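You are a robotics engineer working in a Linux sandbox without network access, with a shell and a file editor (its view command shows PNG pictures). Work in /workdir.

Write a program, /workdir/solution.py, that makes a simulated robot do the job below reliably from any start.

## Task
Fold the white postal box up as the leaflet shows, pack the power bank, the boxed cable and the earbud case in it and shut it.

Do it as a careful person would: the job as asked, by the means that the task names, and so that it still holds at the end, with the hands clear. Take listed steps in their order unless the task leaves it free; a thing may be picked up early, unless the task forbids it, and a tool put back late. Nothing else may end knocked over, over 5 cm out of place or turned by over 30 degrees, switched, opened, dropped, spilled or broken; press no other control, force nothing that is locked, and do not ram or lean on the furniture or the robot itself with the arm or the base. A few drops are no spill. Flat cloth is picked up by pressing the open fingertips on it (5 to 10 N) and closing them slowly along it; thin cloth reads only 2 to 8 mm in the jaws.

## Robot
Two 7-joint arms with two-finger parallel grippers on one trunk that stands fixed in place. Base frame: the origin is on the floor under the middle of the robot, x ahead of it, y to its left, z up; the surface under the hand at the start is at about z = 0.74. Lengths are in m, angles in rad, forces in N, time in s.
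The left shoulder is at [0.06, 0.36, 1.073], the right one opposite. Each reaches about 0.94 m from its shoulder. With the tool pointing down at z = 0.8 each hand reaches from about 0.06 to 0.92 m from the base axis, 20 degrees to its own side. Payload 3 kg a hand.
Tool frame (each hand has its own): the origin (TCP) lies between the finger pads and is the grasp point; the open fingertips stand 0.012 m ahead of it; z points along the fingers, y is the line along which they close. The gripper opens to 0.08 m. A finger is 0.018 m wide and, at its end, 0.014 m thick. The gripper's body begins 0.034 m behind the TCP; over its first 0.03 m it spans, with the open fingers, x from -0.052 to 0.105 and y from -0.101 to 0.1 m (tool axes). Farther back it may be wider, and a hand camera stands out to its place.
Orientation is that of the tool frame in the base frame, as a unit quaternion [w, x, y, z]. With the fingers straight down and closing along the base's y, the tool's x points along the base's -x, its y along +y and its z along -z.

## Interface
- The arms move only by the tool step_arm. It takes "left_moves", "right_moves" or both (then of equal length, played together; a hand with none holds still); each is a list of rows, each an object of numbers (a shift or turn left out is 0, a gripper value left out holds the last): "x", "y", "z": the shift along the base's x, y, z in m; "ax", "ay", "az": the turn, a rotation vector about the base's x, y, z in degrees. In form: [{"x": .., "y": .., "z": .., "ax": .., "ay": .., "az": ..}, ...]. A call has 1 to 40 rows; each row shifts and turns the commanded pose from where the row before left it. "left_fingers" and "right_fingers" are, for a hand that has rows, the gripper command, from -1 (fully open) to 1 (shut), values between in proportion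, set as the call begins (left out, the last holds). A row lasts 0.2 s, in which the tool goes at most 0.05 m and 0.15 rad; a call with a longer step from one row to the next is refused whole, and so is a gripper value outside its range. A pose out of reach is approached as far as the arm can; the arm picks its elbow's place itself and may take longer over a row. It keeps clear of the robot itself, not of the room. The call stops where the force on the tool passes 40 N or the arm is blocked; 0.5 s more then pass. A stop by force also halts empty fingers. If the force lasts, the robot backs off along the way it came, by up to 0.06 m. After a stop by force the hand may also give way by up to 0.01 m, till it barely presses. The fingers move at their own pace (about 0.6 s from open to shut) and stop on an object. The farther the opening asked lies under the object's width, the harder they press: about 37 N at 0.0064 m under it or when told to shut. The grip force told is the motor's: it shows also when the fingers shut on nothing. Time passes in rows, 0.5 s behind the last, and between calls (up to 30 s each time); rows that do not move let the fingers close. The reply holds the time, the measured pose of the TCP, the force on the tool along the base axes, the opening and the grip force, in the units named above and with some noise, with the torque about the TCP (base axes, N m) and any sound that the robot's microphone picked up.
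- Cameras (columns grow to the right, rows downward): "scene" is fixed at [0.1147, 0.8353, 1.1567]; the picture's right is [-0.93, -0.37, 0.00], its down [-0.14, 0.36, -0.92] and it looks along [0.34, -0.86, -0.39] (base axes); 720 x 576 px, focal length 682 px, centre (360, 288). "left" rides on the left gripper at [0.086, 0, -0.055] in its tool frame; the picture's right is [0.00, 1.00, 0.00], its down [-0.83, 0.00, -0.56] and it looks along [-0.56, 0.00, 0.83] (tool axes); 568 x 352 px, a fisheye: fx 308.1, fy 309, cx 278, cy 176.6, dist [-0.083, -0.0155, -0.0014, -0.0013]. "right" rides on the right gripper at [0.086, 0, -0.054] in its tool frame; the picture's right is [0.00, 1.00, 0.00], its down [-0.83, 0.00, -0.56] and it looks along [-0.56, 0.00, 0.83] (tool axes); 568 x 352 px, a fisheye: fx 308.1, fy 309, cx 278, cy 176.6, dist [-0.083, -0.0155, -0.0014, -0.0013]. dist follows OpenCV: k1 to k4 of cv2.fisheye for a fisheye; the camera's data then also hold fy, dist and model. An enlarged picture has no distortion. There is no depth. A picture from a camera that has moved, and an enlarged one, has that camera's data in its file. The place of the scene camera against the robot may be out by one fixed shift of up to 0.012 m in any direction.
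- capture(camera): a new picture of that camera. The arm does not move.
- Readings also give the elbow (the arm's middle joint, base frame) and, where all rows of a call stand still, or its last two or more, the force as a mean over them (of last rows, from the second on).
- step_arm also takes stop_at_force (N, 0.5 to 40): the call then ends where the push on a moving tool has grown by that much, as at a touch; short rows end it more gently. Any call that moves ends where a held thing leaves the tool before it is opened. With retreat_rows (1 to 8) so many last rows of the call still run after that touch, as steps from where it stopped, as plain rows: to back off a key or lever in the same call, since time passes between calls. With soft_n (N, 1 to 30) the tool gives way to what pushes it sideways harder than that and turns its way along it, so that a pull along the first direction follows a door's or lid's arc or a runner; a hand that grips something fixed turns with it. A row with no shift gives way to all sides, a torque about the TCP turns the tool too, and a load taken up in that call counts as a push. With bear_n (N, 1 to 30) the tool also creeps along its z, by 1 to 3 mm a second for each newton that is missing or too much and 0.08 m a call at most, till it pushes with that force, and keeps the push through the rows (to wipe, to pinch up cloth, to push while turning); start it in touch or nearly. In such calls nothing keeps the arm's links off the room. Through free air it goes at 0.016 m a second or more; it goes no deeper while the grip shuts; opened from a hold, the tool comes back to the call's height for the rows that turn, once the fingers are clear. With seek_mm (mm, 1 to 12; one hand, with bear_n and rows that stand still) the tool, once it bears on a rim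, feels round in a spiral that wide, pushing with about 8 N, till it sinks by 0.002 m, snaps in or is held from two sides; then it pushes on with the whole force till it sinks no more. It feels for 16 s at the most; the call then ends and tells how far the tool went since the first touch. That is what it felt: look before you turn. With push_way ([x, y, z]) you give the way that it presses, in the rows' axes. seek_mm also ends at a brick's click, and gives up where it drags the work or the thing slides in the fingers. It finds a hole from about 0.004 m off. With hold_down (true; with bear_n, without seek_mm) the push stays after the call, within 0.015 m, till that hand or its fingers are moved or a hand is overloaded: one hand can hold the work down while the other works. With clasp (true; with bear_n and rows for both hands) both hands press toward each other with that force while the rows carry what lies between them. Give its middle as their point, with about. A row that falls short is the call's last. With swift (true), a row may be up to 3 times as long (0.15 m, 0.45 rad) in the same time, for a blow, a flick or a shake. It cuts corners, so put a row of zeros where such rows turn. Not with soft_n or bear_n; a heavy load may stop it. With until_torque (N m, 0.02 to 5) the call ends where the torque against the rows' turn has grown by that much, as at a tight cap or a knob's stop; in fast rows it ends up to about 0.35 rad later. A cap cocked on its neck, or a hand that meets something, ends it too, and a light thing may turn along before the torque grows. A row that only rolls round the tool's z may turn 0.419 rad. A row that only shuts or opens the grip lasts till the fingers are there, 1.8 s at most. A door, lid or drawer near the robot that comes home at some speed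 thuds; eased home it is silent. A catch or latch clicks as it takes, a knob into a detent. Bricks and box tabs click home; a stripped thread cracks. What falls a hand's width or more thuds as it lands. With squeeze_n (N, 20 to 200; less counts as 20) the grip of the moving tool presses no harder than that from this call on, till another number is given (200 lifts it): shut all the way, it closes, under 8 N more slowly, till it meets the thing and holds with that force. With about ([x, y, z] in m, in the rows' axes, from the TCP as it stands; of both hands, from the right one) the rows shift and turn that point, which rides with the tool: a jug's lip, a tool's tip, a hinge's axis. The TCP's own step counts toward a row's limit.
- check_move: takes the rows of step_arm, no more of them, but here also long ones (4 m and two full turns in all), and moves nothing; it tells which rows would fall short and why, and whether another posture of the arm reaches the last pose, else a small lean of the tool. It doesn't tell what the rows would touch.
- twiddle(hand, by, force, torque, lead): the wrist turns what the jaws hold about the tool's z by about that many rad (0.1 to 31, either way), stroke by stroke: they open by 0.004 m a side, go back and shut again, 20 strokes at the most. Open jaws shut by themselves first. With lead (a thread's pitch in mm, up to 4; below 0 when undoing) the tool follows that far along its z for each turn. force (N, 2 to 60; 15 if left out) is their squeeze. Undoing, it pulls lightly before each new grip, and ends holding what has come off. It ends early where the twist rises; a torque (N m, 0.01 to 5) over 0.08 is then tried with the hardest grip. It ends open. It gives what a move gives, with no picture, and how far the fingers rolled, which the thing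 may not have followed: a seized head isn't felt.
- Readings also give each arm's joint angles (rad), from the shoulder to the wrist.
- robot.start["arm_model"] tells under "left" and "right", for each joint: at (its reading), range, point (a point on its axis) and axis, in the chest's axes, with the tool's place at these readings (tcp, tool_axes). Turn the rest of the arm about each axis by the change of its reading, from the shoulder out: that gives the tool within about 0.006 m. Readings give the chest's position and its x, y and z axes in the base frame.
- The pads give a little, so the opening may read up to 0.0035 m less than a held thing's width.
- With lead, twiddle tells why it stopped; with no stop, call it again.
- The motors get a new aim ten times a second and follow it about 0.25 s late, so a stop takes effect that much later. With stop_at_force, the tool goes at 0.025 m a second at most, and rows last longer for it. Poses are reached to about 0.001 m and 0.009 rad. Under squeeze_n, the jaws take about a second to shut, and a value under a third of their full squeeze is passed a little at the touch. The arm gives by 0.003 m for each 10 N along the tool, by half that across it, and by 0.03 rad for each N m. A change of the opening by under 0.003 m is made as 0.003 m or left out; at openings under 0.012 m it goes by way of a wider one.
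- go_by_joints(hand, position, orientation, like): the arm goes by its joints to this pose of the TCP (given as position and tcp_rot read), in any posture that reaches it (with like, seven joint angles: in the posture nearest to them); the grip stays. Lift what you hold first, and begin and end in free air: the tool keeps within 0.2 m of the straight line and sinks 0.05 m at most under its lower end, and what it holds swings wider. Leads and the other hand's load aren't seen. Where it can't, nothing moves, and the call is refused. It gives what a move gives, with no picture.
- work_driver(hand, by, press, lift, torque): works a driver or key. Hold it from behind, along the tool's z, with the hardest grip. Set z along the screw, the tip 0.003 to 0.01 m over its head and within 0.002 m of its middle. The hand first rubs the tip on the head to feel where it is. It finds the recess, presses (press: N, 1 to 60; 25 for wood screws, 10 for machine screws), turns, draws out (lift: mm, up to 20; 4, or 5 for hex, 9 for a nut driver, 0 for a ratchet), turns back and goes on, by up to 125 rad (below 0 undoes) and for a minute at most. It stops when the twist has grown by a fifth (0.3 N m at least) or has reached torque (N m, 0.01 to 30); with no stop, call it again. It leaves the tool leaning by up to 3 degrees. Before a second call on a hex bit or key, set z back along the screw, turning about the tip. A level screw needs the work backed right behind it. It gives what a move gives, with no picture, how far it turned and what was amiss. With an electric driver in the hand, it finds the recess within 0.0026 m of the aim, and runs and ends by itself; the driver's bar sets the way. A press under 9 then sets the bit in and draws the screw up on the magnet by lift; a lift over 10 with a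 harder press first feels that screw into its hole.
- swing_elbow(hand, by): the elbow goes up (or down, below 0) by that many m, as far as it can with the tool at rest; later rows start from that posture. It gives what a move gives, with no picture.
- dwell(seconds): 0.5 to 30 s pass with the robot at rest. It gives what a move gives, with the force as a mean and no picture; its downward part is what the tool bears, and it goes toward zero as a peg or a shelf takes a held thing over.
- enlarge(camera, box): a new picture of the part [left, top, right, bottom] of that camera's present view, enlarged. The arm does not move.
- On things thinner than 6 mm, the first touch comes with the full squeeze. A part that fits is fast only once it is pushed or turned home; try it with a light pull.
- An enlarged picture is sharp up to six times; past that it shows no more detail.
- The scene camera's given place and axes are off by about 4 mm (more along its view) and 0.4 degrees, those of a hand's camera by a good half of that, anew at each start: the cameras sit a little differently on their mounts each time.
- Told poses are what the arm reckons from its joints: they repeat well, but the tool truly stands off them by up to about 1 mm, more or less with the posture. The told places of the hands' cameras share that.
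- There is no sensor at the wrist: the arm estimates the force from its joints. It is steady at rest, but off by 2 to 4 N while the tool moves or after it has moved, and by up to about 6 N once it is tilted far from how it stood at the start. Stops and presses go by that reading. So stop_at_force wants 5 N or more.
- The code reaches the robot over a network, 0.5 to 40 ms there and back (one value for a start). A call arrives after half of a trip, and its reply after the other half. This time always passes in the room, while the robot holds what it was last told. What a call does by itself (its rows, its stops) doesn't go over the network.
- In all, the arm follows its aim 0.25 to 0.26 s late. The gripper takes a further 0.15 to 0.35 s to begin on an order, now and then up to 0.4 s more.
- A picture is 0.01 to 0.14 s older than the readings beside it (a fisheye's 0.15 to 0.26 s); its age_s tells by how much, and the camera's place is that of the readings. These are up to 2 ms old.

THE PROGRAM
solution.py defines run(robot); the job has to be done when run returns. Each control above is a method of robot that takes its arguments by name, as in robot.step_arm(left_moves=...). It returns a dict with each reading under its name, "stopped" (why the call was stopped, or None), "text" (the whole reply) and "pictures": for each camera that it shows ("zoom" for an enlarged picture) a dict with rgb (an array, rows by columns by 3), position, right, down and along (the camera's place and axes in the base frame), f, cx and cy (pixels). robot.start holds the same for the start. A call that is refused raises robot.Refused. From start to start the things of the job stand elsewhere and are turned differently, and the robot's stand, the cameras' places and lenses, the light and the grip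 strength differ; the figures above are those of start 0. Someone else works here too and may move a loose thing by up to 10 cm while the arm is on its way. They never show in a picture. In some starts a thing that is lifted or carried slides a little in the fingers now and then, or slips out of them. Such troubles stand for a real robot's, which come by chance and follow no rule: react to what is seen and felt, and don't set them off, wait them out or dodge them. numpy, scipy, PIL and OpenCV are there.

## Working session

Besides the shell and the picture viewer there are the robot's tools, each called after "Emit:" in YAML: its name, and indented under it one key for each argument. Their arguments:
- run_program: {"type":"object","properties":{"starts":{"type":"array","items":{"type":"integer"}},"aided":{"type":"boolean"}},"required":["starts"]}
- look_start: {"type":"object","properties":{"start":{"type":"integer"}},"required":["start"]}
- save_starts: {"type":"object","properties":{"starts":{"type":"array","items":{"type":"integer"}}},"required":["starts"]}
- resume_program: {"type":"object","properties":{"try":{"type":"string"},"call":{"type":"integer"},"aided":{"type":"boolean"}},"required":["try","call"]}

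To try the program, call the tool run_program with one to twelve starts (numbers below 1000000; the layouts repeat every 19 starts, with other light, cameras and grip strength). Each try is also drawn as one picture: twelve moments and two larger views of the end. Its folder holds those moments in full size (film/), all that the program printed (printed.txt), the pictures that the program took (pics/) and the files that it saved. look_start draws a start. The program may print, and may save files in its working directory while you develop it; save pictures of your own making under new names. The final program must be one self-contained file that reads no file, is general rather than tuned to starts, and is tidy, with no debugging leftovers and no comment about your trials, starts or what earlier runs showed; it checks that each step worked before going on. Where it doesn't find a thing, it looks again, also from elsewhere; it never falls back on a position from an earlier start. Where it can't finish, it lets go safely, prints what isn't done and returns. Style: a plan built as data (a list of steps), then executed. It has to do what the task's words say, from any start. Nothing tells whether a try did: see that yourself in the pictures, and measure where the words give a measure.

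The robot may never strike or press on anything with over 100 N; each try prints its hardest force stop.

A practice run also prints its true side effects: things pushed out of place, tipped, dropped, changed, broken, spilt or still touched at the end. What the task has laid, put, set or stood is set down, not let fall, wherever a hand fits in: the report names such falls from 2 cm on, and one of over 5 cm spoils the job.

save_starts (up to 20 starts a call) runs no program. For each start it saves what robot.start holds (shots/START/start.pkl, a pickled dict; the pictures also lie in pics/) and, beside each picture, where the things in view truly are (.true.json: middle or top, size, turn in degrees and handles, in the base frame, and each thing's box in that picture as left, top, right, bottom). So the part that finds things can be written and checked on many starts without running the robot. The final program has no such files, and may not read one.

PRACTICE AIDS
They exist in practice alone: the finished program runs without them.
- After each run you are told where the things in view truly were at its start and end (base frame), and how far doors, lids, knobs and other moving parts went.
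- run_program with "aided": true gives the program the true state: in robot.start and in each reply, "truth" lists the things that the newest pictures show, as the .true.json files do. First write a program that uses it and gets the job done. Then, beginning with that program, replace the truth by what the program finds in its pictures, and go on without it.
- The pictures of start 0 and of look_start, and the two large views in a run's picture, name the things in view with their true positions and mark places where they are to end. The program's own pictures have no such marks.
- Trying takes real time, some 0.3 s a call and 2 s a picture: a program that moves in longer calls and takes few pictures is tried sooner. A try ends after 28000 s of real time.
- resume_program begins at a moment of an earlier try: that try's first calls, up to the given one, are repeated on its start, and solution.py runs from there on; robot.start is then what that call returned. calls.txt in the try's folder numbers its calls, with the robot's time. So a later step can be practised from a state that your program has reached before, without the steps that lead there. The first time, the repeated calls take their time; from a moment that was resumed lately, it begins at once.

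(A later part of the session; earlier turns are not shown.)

```bash
cd /workdir && sed -n 1,440p dev/fold.py
```

```text
# ---------------------------------------------------------------- the job

FINGER = 14                     # a fingertip's thickness
SAFE = 80                       # the fingertips travel at this height
LOW = 34                        # and at this one close to a shoulder
HOLD = 26                       # the force in N that holds the box down against a push on a flap's edge
GRIP = 6                        # an item is held with the fingertips this far over its bottom
FRONT = (45, 6.9, 43.5)         # front wall, wall top and inner wall
LOCKED = {"front wall": 89.5, "wall top": 82, "inner wall": 97,
          **{word + name: 90 for word in SIDES.values() for name in ("side", "front ear")}}
ANY_ANGLE = (0, 124)
BERTHS = {                      # where each item's middle is to lie, and how far behind that it is gripped
    "earbud case": (0, -27, 0), "power bank": (-49, 3, 18), "boxed cable": (49, 3, 18),
}
ROOM = Frame(0, 0, 0)
OWN_SIDE = dict(zip(HANDS, (1, -1)))
OTHER = dict(zip(HANDS, HANDS[::-1]))


def chain(lengths, angles):
    """The end of a row of panels folded by `angles`: how far out, how high, and its slope."""
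    slopes = np.cumsum(angles)
    return np.dot(lengths, cos(slopes)), np.dot(lengths, sin(slopes)), slopes[-1]


def patch(polygons, margin=0):
    """The cells of GRID within `margin` mm of these polygons."""
    free = np.ones(GRID.shape[:2], np.uint8)
    for polygon in polygons:
        cv2.fillPoly(free, [cells(polygon)], 0)
    return cv2.distanceTransform(free, cv2.DIST_L2, 5) * CELL * 1000 <= margin


def rectangle(frame, left, right, front, back):
    return frame.world([(left, front, 0), (right, front, 0), (right, back, 0), (left, back, 0)])


def footprint(state, margin):
    return patch([rim for rim, _ in folded(state).values()], margin)


def require(condition, complaint):
    if not condition:
        raise Failed(complaint)


class Flap:
    """A flap's place, and how the outer finger's pad meets its edge."""

    def __init__(self, box, hinge, out, yaw, aside, width=80):
        self.box, self.hinge, self.out = box, np.array(hinge), np.array(out)
        self.yaw, self.aside, self.width = yaw, aside, width
        self.outward = box.axes @ [*out, 0]

    def pose(self, along, up, tilt=1.5):
        """The tool's pose with the pad's corner that far out from the hinge and that high."""
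        camera = -np.array([cos(self.yaw), sin(self.yaw)])
        part = self.width / 2 * self.out + 8.5 * np.sign(self.aside) * camera
        return self.box.pose((*(self.hinge + along * self.out), up), self.yaw, self.aside * camera + tilt * self.out, part)

    def corner(self, pose):
        """How far out and how high the pad's corner is with the tool at `pose`."""
        place, rot = self.pose(0, 0)
        point = self.box.local(pose[0] + pose[1] @ rot.T @ (self.box.world((*self.hinge, 0)) - place))
        return (point[:2] - self.hinge) @ self.out, point[2]


class Job:
    def __init__(self, robot):
        self.robot, self.arms = robot, Arms(robot)
        self.state = dict.fromkeys([*PLACE, *PANELS, *MOUNTS["left"], *MOUNTS["right"]], 0.0)
        self.unsure = {}            # panels moved since the last look, and the angles that they may stand at
        self.items = {}             # where each item was last seen
        self.holds = {}             # where each hand holds the box down
        self.load = None            # how to put back the item that is being carried
        self.postures = ELBOW_OUT, ELBOW_OUT        # of the arms at the lid's end and at the front
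        self.table = self.within = self.target = None
        self.attempt = 0

    @property
    def box(self):
        return placed(self.state)

    # ------------------------------------------------------------ getting about

    def go(self, hand, poses, **options):
        self.holds.pop(hand, None)
        self.arms.move({hand: poses}, **options)

    def insist(self, hand, pose, **options):
        """Goes on to the pose although the card, slipping between the fingers, ends the move early."""
        for _ in range(20):
            with suppress(Slipped):
                return self.go(hand, [pose], **options)
        raise Failed("the hand doesn't get on")

    def raised(self, pose, height):
        return np.array([*pose[0][:2], max(pose[0][2], TABLE_Z + (height + TIP) / 1000)]), pose[1]

    def rise(self, hand, height=SAFE, **options):
        shift = off_shoulder(self.arms.aim[hand][0])
        if np.linalg.norm(shift) > 0.005:
            place, rot = self.raised(self.arms.aim[hand], LOW)
            self.insist(hand, (place, rot), **options)
            self.insist(hand, (place + shift, rot), **options)
        above = self.raised(self.arms.aim[hand], height)
        if above[0][2] > self.arms.aim[hand][0][2] + 0.002:
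            self.insist(hand, above, **options)

    def in_lane(self, pose, y):
        """The same pose at travelling height in the lane at y, off the other hand."""
        x, _, z = self.box.local(pose[0])
        return self.raised((self.box.world((x, y, z)), pose[1]), SAFE)

    def leave(self, hand, lane):
        self.rise(hand)
        self.go(hand, [self.in_lane(self.arms.aim[hand], lane)])

    def park(self, hand, y, yaw, posture=ELBOW_OUT):
        """Takes the hand aside and gives its arm a fresh posture there."""
        pose = placed({**self.target, "x": max(self.target["x"], 0.46)}).pose((0, y, max(170, self.height("floor") + 45)), yaw)
        self.rise(hand)
        self.go(hand, [(pose[0], self.arms.aim[hand][1])], jaws={hand: 80})
        self.arms.by_joints(hand, pose, posture, -abs(yaw))

    def freshen(self, *postures):
        self.postures = postures or self.postures
        for hand in HANDS:
            self.rise(hand, pace=15)
        self.park(self.box.lid_hand, 330, -90, self.postures[0])
        self.park(self.box.front_hand, -135, 90, self.postures[1])

    def press(self, hand, spot, yaw, lean, force, width=80):
        """Brings the fingertips down on the flat card, till they press straight down with that force."""
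        def at(height):
            return self.box.pose((*spot, height), yaw, lean)

        hop = 14 if np.linalg.norm(self.arms.aim[hand][0] - at(0)[0]) < 0.03 else SAFE
        self.rise(hand, hop)
        self.go(hand, [at(hop)], jaws={hand: width})
        self.go(hand, [at(14)], pace=25)
        free = self.arms.force(hand) * [1, 1, 0]
        self.go(hand, [at(2 * HALF - 0.2 * force)], pace=4, rest=1)
        for _ in range(3):
            lack = [0, 0, force] - (self.arms.force(hand) - free)
            if np.abs(lack).max() < 3:
                break
            place, rot = self.arms.aim[hand]
            self.go(hand, [(place - lack * [0.0003, 0.0003, 0.00025], rot)], pace=3, rest=1)

    def hold(self, hand, spot, yaw, lean, force, width=80):
        """One hand holds the box down there, and the other looks where the box lies then."""
        if self.holds.get(hand) != (spot, yaw, lean):
            self.stand_back(OTHER[hand])
            self.press(hand, spot, yaw, lean, force, width)
            self.look(OTHER[hand])
            off = self.arms.pose(hand)[0] - self.box.pose((*spot, 0), yaw, lean)[0]
            require(np.linalg.norm(off[:2]) < 0.008, "the box has moved")
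            self.holds[hand] = spot, yaw, lean

    def let_go(self):
        """Puts back what is carried, and takes the hands off the box and apart, the higher one first."""
        if self.load and self.in_jaws(*self.load[:2]):
            with suppress(Failed):
                self.put(*self.load)
        self.load = None
        for hand in sorted(HANDS, key=lambda hand: -self.arms.pose(hand)[0][2]):
            self.arms.aim[hand], opening = self.arms.pose(hand), self.arms.opening(hand)
            if opening > 3:
                self.insist(hand, self.arms.aim[hand], jaws={hand: 80 if self.unsure else min(opening + 7, 80)}, squeeze_n=200)
            self.rise(hand, pace=15)
            place, rot = self.arms.aim[hand]
            place = place + [0, 0.04 * OWN_SIDE[hand], 0]
            self.insist(hand, (place + off_shoulder(place), rot))

    # ------------------------------------------------------------ looking

    def picture(self, hand):
        own, other, jaw = self.arms.pose(hand), self.arms.pose(OTHER[hand]), self.arms.opening(hand) / 2
        hidden = [block(other, (-36, 36), (-104, 104), (-125, -32)), block(other, (-55, 55), (-55, 55), (-300, -50))]
        hidden += [block(own, (-11, 11), (max(jaw - 2, 30) * side, 66 * side), (-30, 13)) for side in SIDES]
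        return Picture(hand, self.robot.capture(camera=hand)["pictures"][hand], self.state, hidden)

    def stand_back(self, hand):
        """Takes the hand to where it sees the box from its own end and is out of the other's way."""
        if hand == self.box.front_hand:
            view = self.box.pose((0, -135, 170), 90)
        elif self.state["lid flap"] < 45 or self.state["back wall"] > 20:
            view = self.box.pose((0, 330, 170), -90)
        else:
            view = self.box.pose((0, 220, 190), -90, (0, -15))
        (place, rot), view = self.arms.aim[hand], (view[0] + off_shoulder(view[0]), view[1])
        if np.linalg.norm(place - view[0]) > 0.01 or np.abs(rot - view[1]).max() > 0.05:
            self.go(hand, [self.raised((place, rot), SAFE), (view[0], rot), view], jaws={hand: 80}, rest=1)

    def believe(self, guess, pictures):
        """Measures where the box lies and how the panels stand that were moved, if the pictures bear that out."""
        hidden = self.holds and "front wall" in self.unsure     # too little else shows beside the holding hand
        state = measured(guess, pictures, self.unsure, {} if hidden else PLACE)
        on_edge, on_card, on_table = sum(picture.agreement(state) for picture in pictures) / len(pictures)
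        require(on_edge > 50 and on_table < 0.08 * on_card, "the box doesn't lie as expected")
        self.state, self.unsure = state, {}

    def views(self, *hands):
        for hand in hands:
            self.stand_back(hand)
        return list(map(self.picture, hands))

    def look(self, *hands):
        self.believe(self.state, self.views(*hands))

    def find_box_again(self, pictures):
        found = find_box(self.state, pictures, self.state["yaw"] + steps(-45, 45, 3), self.table)
        self.believe(max(self.state, found, key=lambda state: likeness(state, pictures)), pictures)

    def height(self, name):
        """How high the panel and what hangs on it reach over the flat card."""
        faces = folded(self.state)
        top = max(faces[panel][0][:, 2].max() for panel in hanging_on(name) if "ear" not in panel.split())
        return 1000 * (top - TABLE_Z) - HALF

    def overview(self):
        """Pictures of the whole table from high above; each attempt takes them from elsewhere."""
        pictures, y = [], 200 + 50 * (self.attempt % 3)
        self.holds.clear()
        self.arms.move({hand: [self.raised(self.arms.aim[hand], 350)] for hand in HANDS}, jaws=dict.fromkeys(HANDS, 80))
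        for x, lean in ((470, 0), (410, 22)):
            self.arms.move({hand: [ROOM.pose((x, y * side, 390), 0, (lean, 0))] for hand, side in OWN_SIDE.items()}, rest=1)
            pictures += map(self.picture, HANDS)
        return pictures

    def find_items(self, pictures):
        """Notes where the pictures show the items, and returns the names of those that they don't."""
        lost = []
        for name in ITEMS:
            places = [place for picture in pictures for place in [find_item(self.state, picture, name, self.within)] if place]
            if places:
                self.items[name] = min(places, key=lambda place: place.doubt)
            else:
                lost.append(name)
        return lost

    def survey(self):
        """Finds the blank, the table's free top and the items, and learns from the blank how the cameras sit."""
        pictures = self.overview()
        for hand, side in OWN_SIDE.items():
            self.arms.by_joints(hand, ROOM.pose((450, 200 * side, 230), -90 * side), ELBOW_OUT, -90)
        self.arms.wait(0.5)
        close_ups = list(map(self.picture, HANDS))
        state = fitted(find_box(self.state, pictures, range(-178, 180, 3), True), pictures, PLACE)
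        mounts = {key: 2.5 if i < 3 else 0.3 for hand in HANDS for i, key in enumerate(MOUNTS[hand])}
        self.believe(fitted(state, pictures + close_ups, {**PLACE, **mounts}, (6, 3, 2)), pictures + close_ups)

        bare = np.any([picture.from_above(self.state, "table", 0) for picture in pictures], 0) | footprint(self.state, 10)
        top = cv2.morphologyEx(np.uint8(binary_fill_holes(bare)), cv2.MORPH_OPEN, np.ones((100, 100)))
        require(top.any(), "the table isn't found")
        self.table = top > 0
        self.within = cv2.fillConvexPoly(np.zeros_like(top), cv2.convexHull(cv2.findNonZero(top)), 1) > 0
        lost = self.find_items(pictures + close_ups)
        require(not lost, "not found: " + ", ".join(lost))

    def take_stock(self):
        """After a mishap: lets go, finds the box and the items anew, and puts the box back where it is worked."""
        self.let_go()
        if not self.target:
            return
        self.freshen()
        pictures = self.overview()
        self.find_items(pictures)
        self.find_box_again(pictures)
        self.freshen()
        self.look(*HANDS)
        if self.state["back wall"] < 20 and self.astray() > 30:
            self.clear_the_way()
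            self.drag()

    # ------------------------------------------------------------ making room

    def outline_of(self, name):
        (length, width), item = ITEMS[name], self.items[name]
        return rectangle(Frame(*item.middle, item.angle), -length / 2, length / 2, -width / 2, width / 2)

    def on_the_way(self, share):
        """The state with the box dragged that share of the way to its target."""
        spin = (self.target["yaw"] - self.state["yaw"] + 180) % 360 - 180
        return {**self.state, "yaw": self.state["yaw"] + share * spin,
                **{key: self.state[key] + share * (self.target[key] - self.state[key]) for key in "xy"}}

    def astray(self):
        """How far the box's ends lie off their target; along the box it matters half as much."""
        ends = np.array([(0, -175, 0), (0, 300, 0)])
        return np.abs((placed(self.target).local(self.box.world(ends)) - ends) * (1, 0.5, 0)).max()

    def make_room(self, nearest):
        """Picks a place for the box with room for the hands all round, and clears it. `nearest` is
        the point, in the box's axes, where the work to come takes a hand closest to its shoulder."""
        def cost(target):
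            cramped = patch([rectangle(placed(target), -168, 202, -195, 320)]) & ~self.table
            squeezed = np.linalg.norm(off_shoulder(placed(target).world((*nearest, 0))))
            return abs(target["x"] - wish["x"]) + abs(target["y"] - wish["y"]) / 2 + CELL * cramped.sum() / 20 + 30 * squeezed

        mirror = self.box.mirror
        wish = self.target or {"x": 0.5, "y": -0.06 * mirror, "yaw": 90 - 90 * mirror}
        self.target = min(({**wish, "x": x, "y": y * mirror} for x in steps(0.35, 0.72, 0.005) for y in steps(-0.22, 0.08, 0.02)), key=cost)
        self.clear_the_way()

    def clear_the_way(self):
        """Sets aside the items that lie where the box is dragged and worked, or too close to a shoulder."""
        target = placed(self.target)
        needed = patch([rectangle(target, -195, 195, -250, 375), rectangle(target, -90, 90, -315, 0)])
        for share in steps(0, 1, 0.2):
            needed |= footprint(self.on_the_way(share), 20)
        for name in sorted(ITEMS, key=lambda name: -abs(self.items[name].middle[1])):
            in_the_way = (patch([self.outline_of(name)]) & needed).any() or off_shoulder(self.items[name].middle).any()
            if in_the_way and not self.in_box(name):
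                taken = needed | ~self.table | patch([self.outline_of(other) for other in ITEMS if other != name], 15)
                room = cv2.distanceTransform(np.uint8(~taken), cv2.DIST_L2, 5) * CELL * 1000
                spots = GRID[(room > ITEMS[name][0] / 2 + 20) & (GRID[..., 0] > 0.39) & (GRID[..., 0] < 0.74)]
                require(len(spots), "there is no room for the %s" % name)
                spot = spots[np.linalg.norm(spots - self.items[name].middle, axis=1).argmin()]
                hand, lean = self.approach(name)
                self.pick(hand, name, LOW)
                self.put(hand, name, ROOM.pose((*1000 * spot, 0), 0, (lean, 0)), LOW)
                self.withdraw(hand)

    def drag(self):
        """Drags the box to its target with fingertips pressed on it. Once walls stand in the way one hand has to do.
        The wrists go ahead of the fingertips, which would otherwise dig in."""
        grips, ways = {self.box.lid_hand: ((0, 205), -90)}, {}
        if self.height("floor") < 30:
            grips[self.box.front_hand] = (0, -50), 90
        for hand, (spot, yaw) in grips.items():
            lean = 0, 8 * np.sign(self.box.local(placed(self.target).world((*spot, 0)))[1] - spot[1])
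            self.press(hand, spot, yaw, lean, 11, 60)
            way = [placed(self.on_the_way(share)).pose((*spot, 0), yaw, lean) for share in steps(0, 1, min(2 / self.astray(), 0.5))]
            ways[hand] = [(place + self.arms.aim[hand][0] - way[0][0], rot) for place, rot in way]
        self.arms.move(ways)
        self.arms.move({hand: [self.raised(self.arms.aim[hand], SAFE)] for hand in grips}, pace=20)
        self.state = self.on_the_way(1)
        self.freshen()
        self.find_box_again(self.views(*HANDS))

    def square_up(self, tolerance):
        self.freshen()
        self.look(self.box.front_hand)
        for _ in range(4):
            if self.astray() > tolerance:
                self.drag()
        require(self.astray() < tolerance + 5, "the box doesn't follow the fingers")

    # ------------------------------------------------------------ handling the items

    def withdraw(self, hand):
        """Takes the hand up and to its own side, clear of the leaflet."""
        self.rise(hand, 170)
        place, rot = self.arms.aim[hand]
        self.go(hand, [(np.array([max(self.target["x"], 0.43), 0.33 * OWN_SIDE[hand], place[2]]), rot)])

    def in_jaws(self, hand, name):
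        return abs(self.arms.opening(hand) - ITEMS[name][1]) < 5

    def look_at(self, hand, name):
        seen = find_item(self.state, self.picture(hand), name, self.within)
        require(seen, "the %s isn't where it was expected" % name)
        self.items[name] = seen

    def approach(self, name, offset=0):
        """Brings a hand over the item, `offset` mm from its middle toward what is to be its back end. Close to
        the shoulder the wrist leans away from it, along the item. Returns the hand and that lean."""
        hand = HANDS[int(self.items[name].middle[1] < 0)]
        side, blocked = OWN_SIDE[hand], self.within & ~self.table
        toward_camera = offset if hand == self.box.lid_hand else -offset

        def lean(yaw):
            return 20 * np.sign(off_shoulder(self.items[name].middle) @ (cos(yaw), sin(yaw), 0))

        def over(height, yaw):
            item = self.items[name]
            yaw += (item.angle - yaw + 90) % 180 - 90
            along = np.array([cos(yaw), sin(yaw)])
            return ROOM.pose((*(1000 * item.middle - toward_camera * along), height), yaw, lean(yaw) * along)

        def beside(height):
            place, rot = over(height, yaw)
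            return place + off_shoulder(place), rot

        def awkward(yaw):
            place, rot = over(0, yaw)
            return abs(yaw * side + 60) + (patch([[place, place + 0.1 * rot[:, 0]]], 30) & blocked).sum()

        self.withdraw(OTHER[hand])
        self.withdraw(hand)
        yaw = min((y for y in self.items[name].angle + np.array([-360, -180, 0, 180]) if -180 < y * side < 60), key=awkward)
        (x, _, _), (place, rot) = self.arms.aim[hand][0], beside(170)
        self.arms.by_joints(hand, (self.arms.aim[hand][0], rot), ELBOW_UP, yaw * side)
        self.go(hand, [(np.array([x, *place[1:]]), rot), beside(150)], jaws={hand: 80}, squeeze_n=200, rest=3)
        self.look_at(hand, name)
        for _ in range(4):
            before, height = self.items[name].middle, LOW if lean(yaw) else 60
            self.go(hand, [beside(height), over(height, yaw)], rest=3)
            self.look_at(hand, name)
            if np.linalg.norm(self.items[name].middle - before) < 0.008:
                break
        self.go(hand, [over(height, yaw)], jaws={hand: ITEMS[name][1] + 22})
        return hand, lean(yaw)

    def pick(self, hand, name, clearance):
        """Takes the item under the hand across its width."""
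        place, rot = self.arms.aim[hand]
        foot = np.array([*place[:2], TABLE_Z + TIP / 1000]), rot
        self.go(hand, [self.raised(foot, GRIP)], pace=5, stop_at_force=12)
        self.arms.grip(hand, 0, squeeze_n=20)
        self.arms.wait(0.5)
        require(self.in_jaws(hand, name), "the %s isn't in the jaws" % name)
        self.load = hand, name, foot, clearance

    def put(self, hand, name, foot, clearance, offset=None):
        """Carries the item with the fingertips at the height of `clearance`, and sets it down over `foot`.
        `offset` tells where along it the item has to be held for that."""
        def over(height):
            return foot[0] + [0, 0, (GRIP + height) / 1000], foot[1]

        length, width = ITEMS[name]
        place, rot = self.raised(self.arms.aim[hand], clearance)
        back = np.array([min(place[0], foot[0][0] + 0.06), *place[1:]])
        path = [self.raised(self.arms.aim[hand], LOW), (place + off_shoulder(place), rot), (back + off_shoulder(back), rot)]
        self.go(hand, [*path, self.raised(foot, clearance)], pace=20, spin=7, rest=2)
        require(self.in_jaws(hand, name), "the %s has slipped out" % name)
        if offset is not None:
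            expected = length / 2 - (offset if hand == self.box.lid_hand else -offset)
            reach = sticking_out(self.state, self.picture(hand), name, self.arms.pose(hand))
            require(abs(reach - expected) < 9, "the %s has slid by %.0f mm in the jaws" % (name, reach - expected))
        try:
            self.go(hand, [over(-2)], pace=5, stop_at_force=7)
        except Failed:
            require(self.arms.pose(hand)[0][2] < over(12)[0][2], "the %s doesn't reach the bottom" % name)
        self.load = None
        self.arms.grip(hand, width + 7, squeeze_n=200)
```

```bash
cd /workdir && sed -n 440,870p dev/fold.py
```

```text
        self.arms.grip(hand, width + 7, squeeze_n=200)
        self.rise(hand, pace=20)
        self.go(hand, [self.raised(self.arms.aim[hand], 130)], jaws={hand: 80}, rest=2)
        self.look_at(hand, name)

    def in_box(self, name):
        return (np.abs(self.box.local((*self.items[name].middle, 0))[:2]) < (100, 75)).all()

    def packed(self, name):
        (x, y, _), item = BERTHS[name], self.items[name]
        off = self.box.local((*item.middle, 0))[:2] - (x, y)
        return abs(off[0]) < 9 and abs(off[1]) < 12 and abs(sin(item.angle - self.state["yaw"])) > cos(12)

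    def pack(self, name):
        x, y, offset = BERTHS[name]
        self.clear_the_way()
        self.look(self.box.front_hand)
        hand, lean = self.approach(name, offset)
        require(not lean, "the %s lies too close to the shoulder" % name)
        if not self.packed(name):
            self.pick(hand, name, 65)
            self.put(hand, name, self.box.pose((x, y + offset, 2 * HALF), 90 if hand == self.box.front_hand else -90), 65, offset)
        self.withdraw(hand)
        require(self.packed(name), "the %s isn't in its place" % name)

    # ------------------------------------------------------------ working a flap

    def meet_edge(self, hand, flap, length, push):
        """Feels for the table beside the flap's edge and slides the pad's corner lightly along it against that edge.
        Returns how far inside the edge the hand is then aimed, and the force that it felt in free air."""
        self.go(hand, [flap.pose(length + 5, 8)], pace=20)
        free = self.arms.force(hand)
        self.go(hand, [flap.pose(length + 4, -2)], pace=3)
        table = np.clip(flap.corner(self.arms.pose(hand))[1], -0.5, 1.5)
        inset, level = 1.5, table - 1
        self.go(hand, [flap.pose(length + 4, level)])
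        for round_ in range(12):
            self.go(hand, [flap.pose(length - inset, level)], pace=2)
            felt, hover = self.arms.force(hand) - free, flap.corner(self.arms.pose(hand))[1] - table
            lack = push - felt @ flap.outward
            if felt[2] > 8 + round_:
                level += 0.12 * felt[2]
            elif hover > 0.4 and lack > push / 2 and round_ < 4:
                level -= hover + 0.2
            elif lack > 2 and inset < 16:
                inset += min(0.4 * lack, 3.5)
            else:
                break
        return inset, free

    def lift_flap(self, hand, flap, edges, push):
        """Pushes the pad against the flap's edge and takes it along `edges` by friction, pushing harder as the crease
        stiffens. A stroke that slips off leaves the edge a little higher, which gives the next one a better hold."""
        length = edges[0][0]
        self.go(hand, [flap.pose(length + 6, SAFE)], jaws={hand: flap.width})
        for stroke in range(4):
            inset, free = self.meet_edge(hand, flap, length, push + 2 * stroke)
            give, path = 0.45 * push, []
            for along, up, slope in edges[1:]:
                deep, lead = give + min(slope / 3, 5), min(slope / 4, 4)
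                path.append(flap.pose(along - deep * cos(slope) - lead * sin(slope) + give - inset,
                                      up - deep * sin(slope) + lead * cos(slope) - 0.5))
            self.go(hand, path, pace=6)
            held = np.linalg.norm(self.arms.force(hand) - free) > 5.5
            self.go(hand, [flap.pose(length + 6, 0.7 * up)], pace=10)
            if held:
                break

    def push_flap(self, hand, flap, length, last, dwell):
        """Pushes a flap that stands a little open on to `last` degrees and lets it come back."""
        def behind(a):
            if a <= 90:
                return flap.pose((length - 3) * cos(a) + HALF * sin(a), max(2.0, HALF + length * sin(a) - 8 - 6 * cos(a)))
            return flap.pose((length - 8) * cos(a) + HALF * sin(a), HALF + (length - 8) * sin(a) - HALF * cos(a))

        self.go(hand, [flap.pose(length + 8, SAFE)], jaws={hand: flap.width})
        self.go(hand, [flap.pose(length + 8, 20), flap.pose(length + 6, 3)], pace=15)
        self.go(hand, [behind(a) for a in steps(18, last, 7)], pace=7)
        if dwell:
            self.arms.wait(min(dwell * (1 + self.attempt), 30))
        self.go(hand, [behind(a) for a in steps(last, last / 2 - 12, 12)[1:]], pace=15)

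    def check_angle(self, hand, name, least):
        self.look(hand)
        require(self.state[name] >= least, "the %s stands at only %.0f degrees" % (name, self.state[name]))

    def check_height(self, hand, name, least):
        self.look(hand)
        require(self.height(name) >= least, "the %s is lifted by only %.0f mm" % (name, self.height(name)))

    # ------------------------------------------------------------ the folds

    def lift_side(self, side):
        hand, name = self.box.front_hand, SIDES[side] + "side"
        if self.height(name) >= 8:
            return
        self.hold(self.box.lid_hand, (0, 28), -90, (0, 20), HOLD)
        flap = Flap(self.box, (101.6 * side, -32), (side, 0), 90, 22)
        self.unsure[name] = ANY_ANGLE
        self.go(hand, [self.in_lane(flap.pose(51, SAFE), -120)])
        self.lift_flap(hand, flap, [chain([45], [a]) for a in steps(0, 60, 5)], 16)
        self.leave(hand, -120)
        self.check_height(hand, name, 8)

    def fold_side(self, side):
        hand, name = self.box.front_hand, SIDES[side] + "side"
        self.lift_side(side)
        self.hold(self.box.lid_hand, (0, 45), -90, (0, 4), HOLD)
        flap = Flap(self.box, (101.6 * side, -52), (side, 0), 90, 20)
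        self.unsure.update({name: ANY_ANGLE, **{SIDES[side] + ear: (-38, 4) for ear in ("front ear", "back ear")}})
        self.go(hand, [self.in_lane(flap.pose(53, SAFE), -110)])
        self.push_flap(hand, flap, 45, 161, 15)
        self.leave(hand, -110)
        self.check_angle(hand, name, 82)

    def fold_ear(self, side, end):
        """end: -1 for a front ear, 1 for a back ear. The shut fingers lean away from the ear, so
        that they push it low down and don't tip the side that it hangs on."""
        hand, name = self.box.front_hand, SIDES[side] + ("front ear" if end < 0 else "back ear")

        def behind(a, gap=0, z=11):
            off = 8.7 * abs(cos(a)) + 13 * abs(sin(a)) + HALF + gap
            inward, outward = 36 * sin(a) - off * cos(a), 36 * cos(a) + off * sin(a)
            lean = side * 6 * cos(a), end * 17 * max(sin(a), 0)
            return self.box.pose((side * (101.6 - inward), end * (73.1 + outward), z), 0, lean)

        if end < 0:
            self.hold(self.box.lid_hand, (0, 105), -90, (0, 4), 20)
        else:
            self.hold(self.box.lid_hand, (0, 250), -90, (0, 20), 22)
        self.unsure[name] = -60, 124
        self.go(hand, [self.in_lane(behind(-40, 4, 150), -150), behind(-40, 4, SAFE)], jaws={hand: 0})
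        self.go(hand, [behind(-40, 4)], pace=25)
        self.go(hand, [behind(a) for a in steps(-40, 154, 10)], pace=9)
        self.arms.wait(6 * (1 + self.attempt))
        self.go(hand, [behind(a) for a in steps(154, 65, 15)[1:]], pace=15)
        self.check_angle(hand, name, 78)

    def lift_front(self):
        hand = self.box.front_hand
        if self.height("front wall") >= 10:
            return
        self.hold(self.box.lid_hand, (0, 45), -90, (0, 4), HOLD)
        flap = Flap(self.box, (-18, -76.6), (0, -1), 180, 22, 60)
        self.unsure["inner wall"] = 0, 60
        self.lift_flap(hand, flap, [chain(FRONT, (0, a, min(a, 16))) for a in steps(0, 30, 3)], 18)
        self.check_height(hand, "front wall", 10)

    def raise_front(self):
        hand = self.box.front_hand

        def behind(angles, inset, tilt):
            along, up, slope = chain(FRONT, angles)
            steep = max(slope, 90 - tilt)
            along += HALF * sin(slope) - inset * cos(slope) - 9 * cos(steep)
            up += HALF - HALF * cos(slope) - inset * sin(slope) - 9 * sin(steep)
            return flap.pose(along, max(up, FINGER * sin(tilt)), tilt)

        self.lift_front()
        self.hold(self.box.lid_hand, (0, 45), -90, (0, 4), HOLD)
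        flap = Flap(self.box, (0, -76.6), (0, -1), 0, 0, 45)
        self.unsure.update({"front wall": (0, 70), "inner wall": (0, 44)})
        self.go(hand, [flap.pose(103, SAFE, 6)], jaws={hand: 45})
        self.go(hand, [flap.pose(103, 10, 6)], pace=20)
        self.go(hand, [flap.pose(101, 1.5, 6)], pace=3)
        self.go(hand, [behind((0, 6, 5), 5, 6), behind((1, 11, 9), 6, 6), behind((3, 16, 14), 5, 12), behind((9, 19, 16), 3, 22),
                       behind((20, 19, 16), 1, 32), *(behind((a, 18, 15), 0, 35) for a in steps(28, 68, 8))], pace=6, spin=5)
        self.arms.wait(4 * (1 + self.attempt))
        self.go(hand, [behind((a, 10, 5), -3, 35) for a in (60, 40, 20)], pace=15)
        self.check_height(hand, "front wall", 45)

    def roll_front(self):
        if self.state["wall top"]:
            return
        if self.state["front wall"] < 80:
            self.press(self.box.lid_hand, (0, 62), -90, (0, 4), HOLD)
            self.unsure.update({"front wall": (10, 94), "inner wall": (0, 184)})
            self.tip_inner_wall()
            self.curl_inner_wall()
        else:
            self.go(self.box.front_hand, [self.inner_tip(-43, z, 0, 60) for z in (SAFE, 12)], pace=15, jaws={self.box.front_hand: 60})
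        self.lock_front()

    def inner_tip(self, y, z, tilt, width):
        """The front hand's pose with the inner fingertip there and the wrist tilted away from the box."""
        return self.box.pose((0, y, z), 0, (0, -tilt), (0, width / 2))

    def slide(self, *stations):
        for y, z, tilt, width in stations:
            self.insist(self.box.front_hand, self.inner_tip(y, z, tilt, width), pace=3, spin=3, jaws={self.box.front_hand: width})

    def tip_inner_wall(self):
        """The inner finger pushes the front upright and tips the inner wall over the ears. Where the
        inner wall already hangs over that far, it is the outer finger that pushes."""
        hand, rest = self.box.front_hand, self.state["front wall"] + self.state["inner wall"]
        bent = max(rest - 77, 0) / 2

        def behind(wall, gap=0):
            along, up, slope = chain((*FRONT[:2], 14), (wall, 6 + bent, 24 + bent))
            off = HALF + gap + FINGER * max(0, sin(slope + 35))
            return self.inner_tip(-76.6 - along - off * sin(slope), max(HALF + up - off * cos(slope), 37), 35, 42)

        if rest < 128:
            path, width = [behind(30, 14), *map(behind, steps(36, 88, 6))], 42
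        else:
            path, width = [self.inner_tip(y, z, 45, 80) for y, z in ((-86, 114), (-52, 80), (-26, 88))], 80
        self.go(hand, [self.in_lane(self.raised(path[0], 150), -200), self.in_lane(path[0], -200)], jaws={hand: width})
        self.go(hand, path[:1], pace=20)
        self.go(hand, path[1:], pace=7)
        self.slide(*([(-62, 62, 35, 42), (-56, 57, 35, 42)] if width == 42 else [(-40, 76, 45, 60)]))

    def curl_inner_wall(self):
        """The hand slides down over the wall, the inner finger close to its top so that both creases there give."""
        self.slide((-45, 54, 35, 42), (-60, 55, 35, 34), (-59, 44, 32, 31), (-54, 35, 26, 31))
        self.go(self.box.lid_hand, [self.box.pose((0, y, z), -90, (0, 4)) for y, z in ((62, 16), (100, 30), (190, SAFE))], pace=15)
        self.slide((-50, 22, 8, 29), (-49.5, 11, -10, 29))

    def lock_front(self):
        """Squeezes the double wall and pushes it down till its tabs click into their slots."""
        hand, self.arms.sounds = self.box.front_hand, ""
        for width in (23, 17, 10):
            outer_tip = self.box.pose((0, -81, 15), 0, (0, 10), (0, -max(width, 13) / 2))
            self.insist(hand, outer_tip, pace=3, spin=3, jaws={hand: width})
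        for z, lean in ((14, 2), (3, 2), (-4, 2), (-9, 2), (-9, -2), (14, -2), (14, 5), (-9, 5), (-9, 0)):
            if "click" not in self.arms.sounds:
                with suppress(Failed):
                    self.insist(hand, self.box.pose((0, -73.2 - 0.7 * lean, z), 0, (5, lean)), pace=2, spin=3)
        require("click" in self.arms.sounds, "the tabs haven't clicked home")
        self.state, self.unsure = {**self.state, **LOCKED}, {}
        self.arms.grip(hand, 60)
        self.look(hand)

    def lift_wing(self, side):
        hand, name = self.box.lid_hand, SIDES[side] + "wing"
        if self.height(name) >= 7:
            return
        self.hold(self.box.front_hand, (0, 178), 90, (0, -20), HOLD, 70)
        flap = Flap(self.box, (97 * side, 226), (side, 0), -90, 22)
        self.unsure[name] = ANY_ANGLE
        self.go(hand, [self.in_lane(flap.pose(43, SAFE), 290)])
        self.lift_flap(hand, flap, [chain([37], [a]) for a in steps(0, 60, 5)], 16)
        self.leave(hand, 290)
        self.check_height(hand, name, 7)

    def fold_wing(self, side):
        hand, name = self.box.lid_hand, SIDES[side] + "wing"
        self.lift_wing(side)
        self.hold(self.box.front_hand, (0, 178), 90, (0, -20), HOLD, 70)
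        flap = Flap(self.box, (97 * side, 228), (side, 0), -90, 22)
        self.unsure[name] = ANY_ANGLE
        self.go(hand, [self.in_lane(flap.pose(45, SAFE), 290)])
        self.push_flap(hand, flap, 37, 160, 10)
        self.leave(hand, 290)
        self.check_angle(hand, name, 86)

    def lift_lid_flap(self):
        hand = self.box.lid_hand
        if self.height("lid flap") >= 7:
            return
        self.hold(self.box.front_hand, (-12, 170), 0, (-20, 0), HOLD, 70)
        flap = Flap(self.box, (20, 264.6), (0, 1), -180, 22, 60)
        self.unsure["lid flap"] = 0, 50
        self.go(hand, [self.in_lane(flap.pose(43, 150), 340)])
        self.lift_flap(hand, flap, [chain([37], [a]) for a in steps(0, 60, 5)], 18)
        self.leave(hand, 340)
        self.check_height(hand, "lid flap", 7)

    def fold_lid_flap(self):
        """The flap is left well short of upright: springing out against the wall, it will keep the lid shut."""
        hand = self.box.lid_hand
        self.lift_lid_flap()
        self.hold(self.box.front_hand, (-12, 170), 0, (-20, 0), HOLD, 70)
        flap = Flap(self.box, (22, 264.6), (0, 1), -180, 22, 60)
        self.unsure["lid flap"] = ANY_ANGLE
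        self.go(hand, [self.in_lane(flap.pose(45, 150), 340)])
        self.push_flap(hand, flap, 37, min(138 + 8 * self.attempt, 160), 0)
        self.leave(hand, 340)
        self.stand_back(self.box.front_hand)
        self.state["lid flap"] = 65
        self.check_angle(hand, "lid flap", 57)

    # ------------------------------------------------------------ shutting

    def shut(self):
        if self.state["back wall"] + self.state["lid"] < 170:
            self.freshen()
            self.look(self.box.front_hand)
            self.steady_front()
            self.park(self.box.lid_hand, 330, -180)
            self.unsure.update({"back wall": (0, 94), "lid": (0, 98)})
            self.swing_lid(*self.raise_back())
            self.tuck_flap()
            self.rise(self.box.lid_hand, 230, pace=10)
            self.state["lid flap"] = 86
            self.look(self.box.front_hand)
        require(self.state["back wall"] + self.state["lid"] >= 170, "the lid doesn't stay shut")
        self.freshen()

    def steady_front(self):
        """The front hand bears on the front wall's top, leaning well back to let the lid's flap pass."""
        hand = self.box.front_hand
        self.go(hand, [self.box.pose((0, -78, z), 90, (0, -41)) for z in (SAFE, 56)], jaws={hand: 80})
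        self.go(hand, [self.box.pose((0, -76.5, 40), 90, (0, -41))], pace=3)
        self.look(self.box.lid_hand)

    def raise_back(self):
        """Lifts the lid by its flap and keeps it straight, so that it is the back wall's crease that gives.
        Returns the angles that the wall and the lid are left at."""
        hand, wall, lid = self.box.lid_hand, self.state["back wall"], self.state["lid"]

        def on_flap(wall, lid, out=20):
            along, up, slope = chain((45, 143, out), (wall, lid, 68 - wall / 7))
            return self.box.pose((0, 76.6 + along, HALF + up), -180, (0, 90 - slope))

        if wall > 18:
            return wall, lid
        self.go(hand, [self.raised(on_flap(wall, lid, 60), 130), on_flap(wall, lid, 60)], jaws={hand: 24})
        self.go(hand, [on_flap(wall, lid)], pace=10)
        self.insist(hand, on_flap(wall, lid), jaws={hand: 0}, squeeze_n=20, rest=6)
        require(self.arms.opening(hand) > 0.5, "the lid's flap isn't in the jaws")
        self.go(hand, [on_flap(a, lid + min(a, 10)) for a in steps(wall, 58, 3)], pace=8, spin=4)
        self.arms.wait(6)
        self.go(hand, [on_flap(a, lid + a / 7) for a in steps(55, 27, 7)], pace=12, spin=4)
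        self.insist(hand, self.arms.aim[hand], jaws={hand: 40}, squeeze_n=200)
        self.go(hand, [on_flap(27, lid + 4, 60)], pace=15)
        return 25, lid

    def swing_lid(self, wall, lid):
        """The outer finger swings the lid over till the wings are in, then slides back behind the back wall,
        which leaves the lid under the inner finger."""
        hand, flap = self.box.lid_hand, Flap(self.box, (0, 76.6), (0, 1), -180, 0)

        def behind(wall, lid, inset, tilt, gap=0):
            along, up, slope = chain((45, 143), (wall, lid))
            steep = max(slope, 90 - tilt)
            return flap.pose(along - inset * cos(steep) + (HALF + gap) * sin(steep),
                             HALF + up - inset * sin(steep) - (HALF + gap) * cos(steep), tilt)

        start = behind(wall, lid, 11, 38, 22)
        self.go(hand, [self.raised(self.arms.aim[hand], 230), self.raised(start, 230), start], jaws={hand: 80})
        path = [behind(wall, lid, 11, 38)]
        path += [behind(a, 5 + a / 5, 11 + a / 15, 35) for a in steps(24, 90, 6) if 5 + 1.2 * a > wall + lid]
        path += [behind(90, a, 17, a + 2) for a in steps(32, 44, 6) if a == 44 or a + 90 > wall + lid]
        path += [behind(90, 45, 80, 47, 2), behind(90, 45, 143, 47, 2)]
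        self.go(hand, [*path, flap.pose(11, 48, 47), flap.pose(10, 39, 48), flap.pose(1.4, 39, 48)], pace=8, spin=4)

    def tuck_flap(self):
        """The sides of the front hand's fingers lead the flap's edge in over the front wall, and the lid is pressed home."""
        hand, other = self.box.front_hand, self.box.lid_hand
        brace = Flap(self.box, (0, 76.6), (0, 1), -180, 0)

        def edge(y, z):
            return self.box.pose((0, y, z), 90, (0, -22), (0, 8.5))

        self.go(hand, [self.box.pose((0, y, 56), 90, (0, -41)) for y in (-84, -125)], pace=10)
        self.go(other, [brace.pose(1.4, 35, 28)], pace=4, spin=3)
        self.go(hand, [edge(-108, 66)], pace=10)
        self.go(hand, [edge(-88, 65), edge(-76, 59), edge(-61, 56)], pace=3)
        self.arms.move({hand: [edge(-62, 56), edge(-66, 56)], other: [brace.pose(1.4, 33, 18)]}, pace=1.5, spin=2)
        self.go(hand, [edge(-90, 60), edge(-130, 90)], pace=10)
        self.go(other, [brace.pose(1.4, 34, 9)], pace=2, spin=2)
        self.arms.wait(min(10 * (1 + self.attempt), 30))


# ---------------------------------------------------------------- the plan

PLAN = [
    ("find the things", Job.survey),
    ("make room for the work on the front", Job.make_room, (-150, -150)),
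    ("lay the blank square", Job.square_up, 7),
    ("lift the far side", Job.lift_side, 1),
    ("lift the near side", Job.lift_side, -1),
    ("fold the far side up", Job.fold_side, 1),
    ("fold the near side up", Job.fold_side, -1),
    ("raise the elbow at the front", Job.freshen, ELBOW_OUT, ELBOW_UP),
    ("fold the far front ear in", Job.fold_ear, 1, -1),
    ("fold the near front ear in", Job.fold_ear, -1, -1),
    ("lift the front", Job.lift_front),
    ("raise the front wall", Job.raise_front),
    ("roll the inner wall in", Job.roll_front),
    ("fold the far back ear in", Job.fold_ear, 1, 1),
    ("fold the near back ear in", Job.fold_ear, -1, 1),
    ("make room for the work on the lid", Job.make_room, (-65, 372)),
    ("lay the box square", Job.square_up, 20),
    ("turn both elbows out", Job.freshen, ELBOW_OUT, ELBOW_OUT),
    ("lift the far wing", Job.lift_wing, 1),
    ("fold the far wing up", Job.fold_wing, 1),
    ("raise the elbow at the lid", Job.freshen, ELBOW_UP, ELBOW_OUT),
    ("lift the near wing", Job.lift_wing, -1),
    ("fold the near wing up", Job.fold_wing, -1),
    ("turn both elbows out again", Job.freshen, ELBOW_OUT, ELBOW_OUT),
    ("lift the lid's flap", Job.lift_lid_flap),
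    ("fold the lid's flap up", Job.fold_lid_flap),
    *(("pack the " + name, Job.pack, name) for name in ITEMS),
    ("shut the lid", Job.shut),
]
TRIES = 5


def carry_out(job, move, arguments):
    """Does one step; after a mishap it takes stock and tries again. Tells whether the step worked."""
    for job.attempt in range(TRIES):
        try:
            if job.attempt:
                job.take_stock()
            move(job, *arguments)
            return True
        except (Failed, job.robot.Refused) as trouble:
            print("  %s" % trouble)
    return False


def run(robot):
    job = Job(robot)
    for number, (title, move, *arguments) in enumerate(PLAN):
        print(title)
        if not carry_out(job, move, arguments):
            with suppress(Failed, robot.Refused):
                job.let_go()
            print("Not done: " + "; ".join(step[0] for step in PLAN[number:]))
            return
    print("The box is packed and shut.")
```

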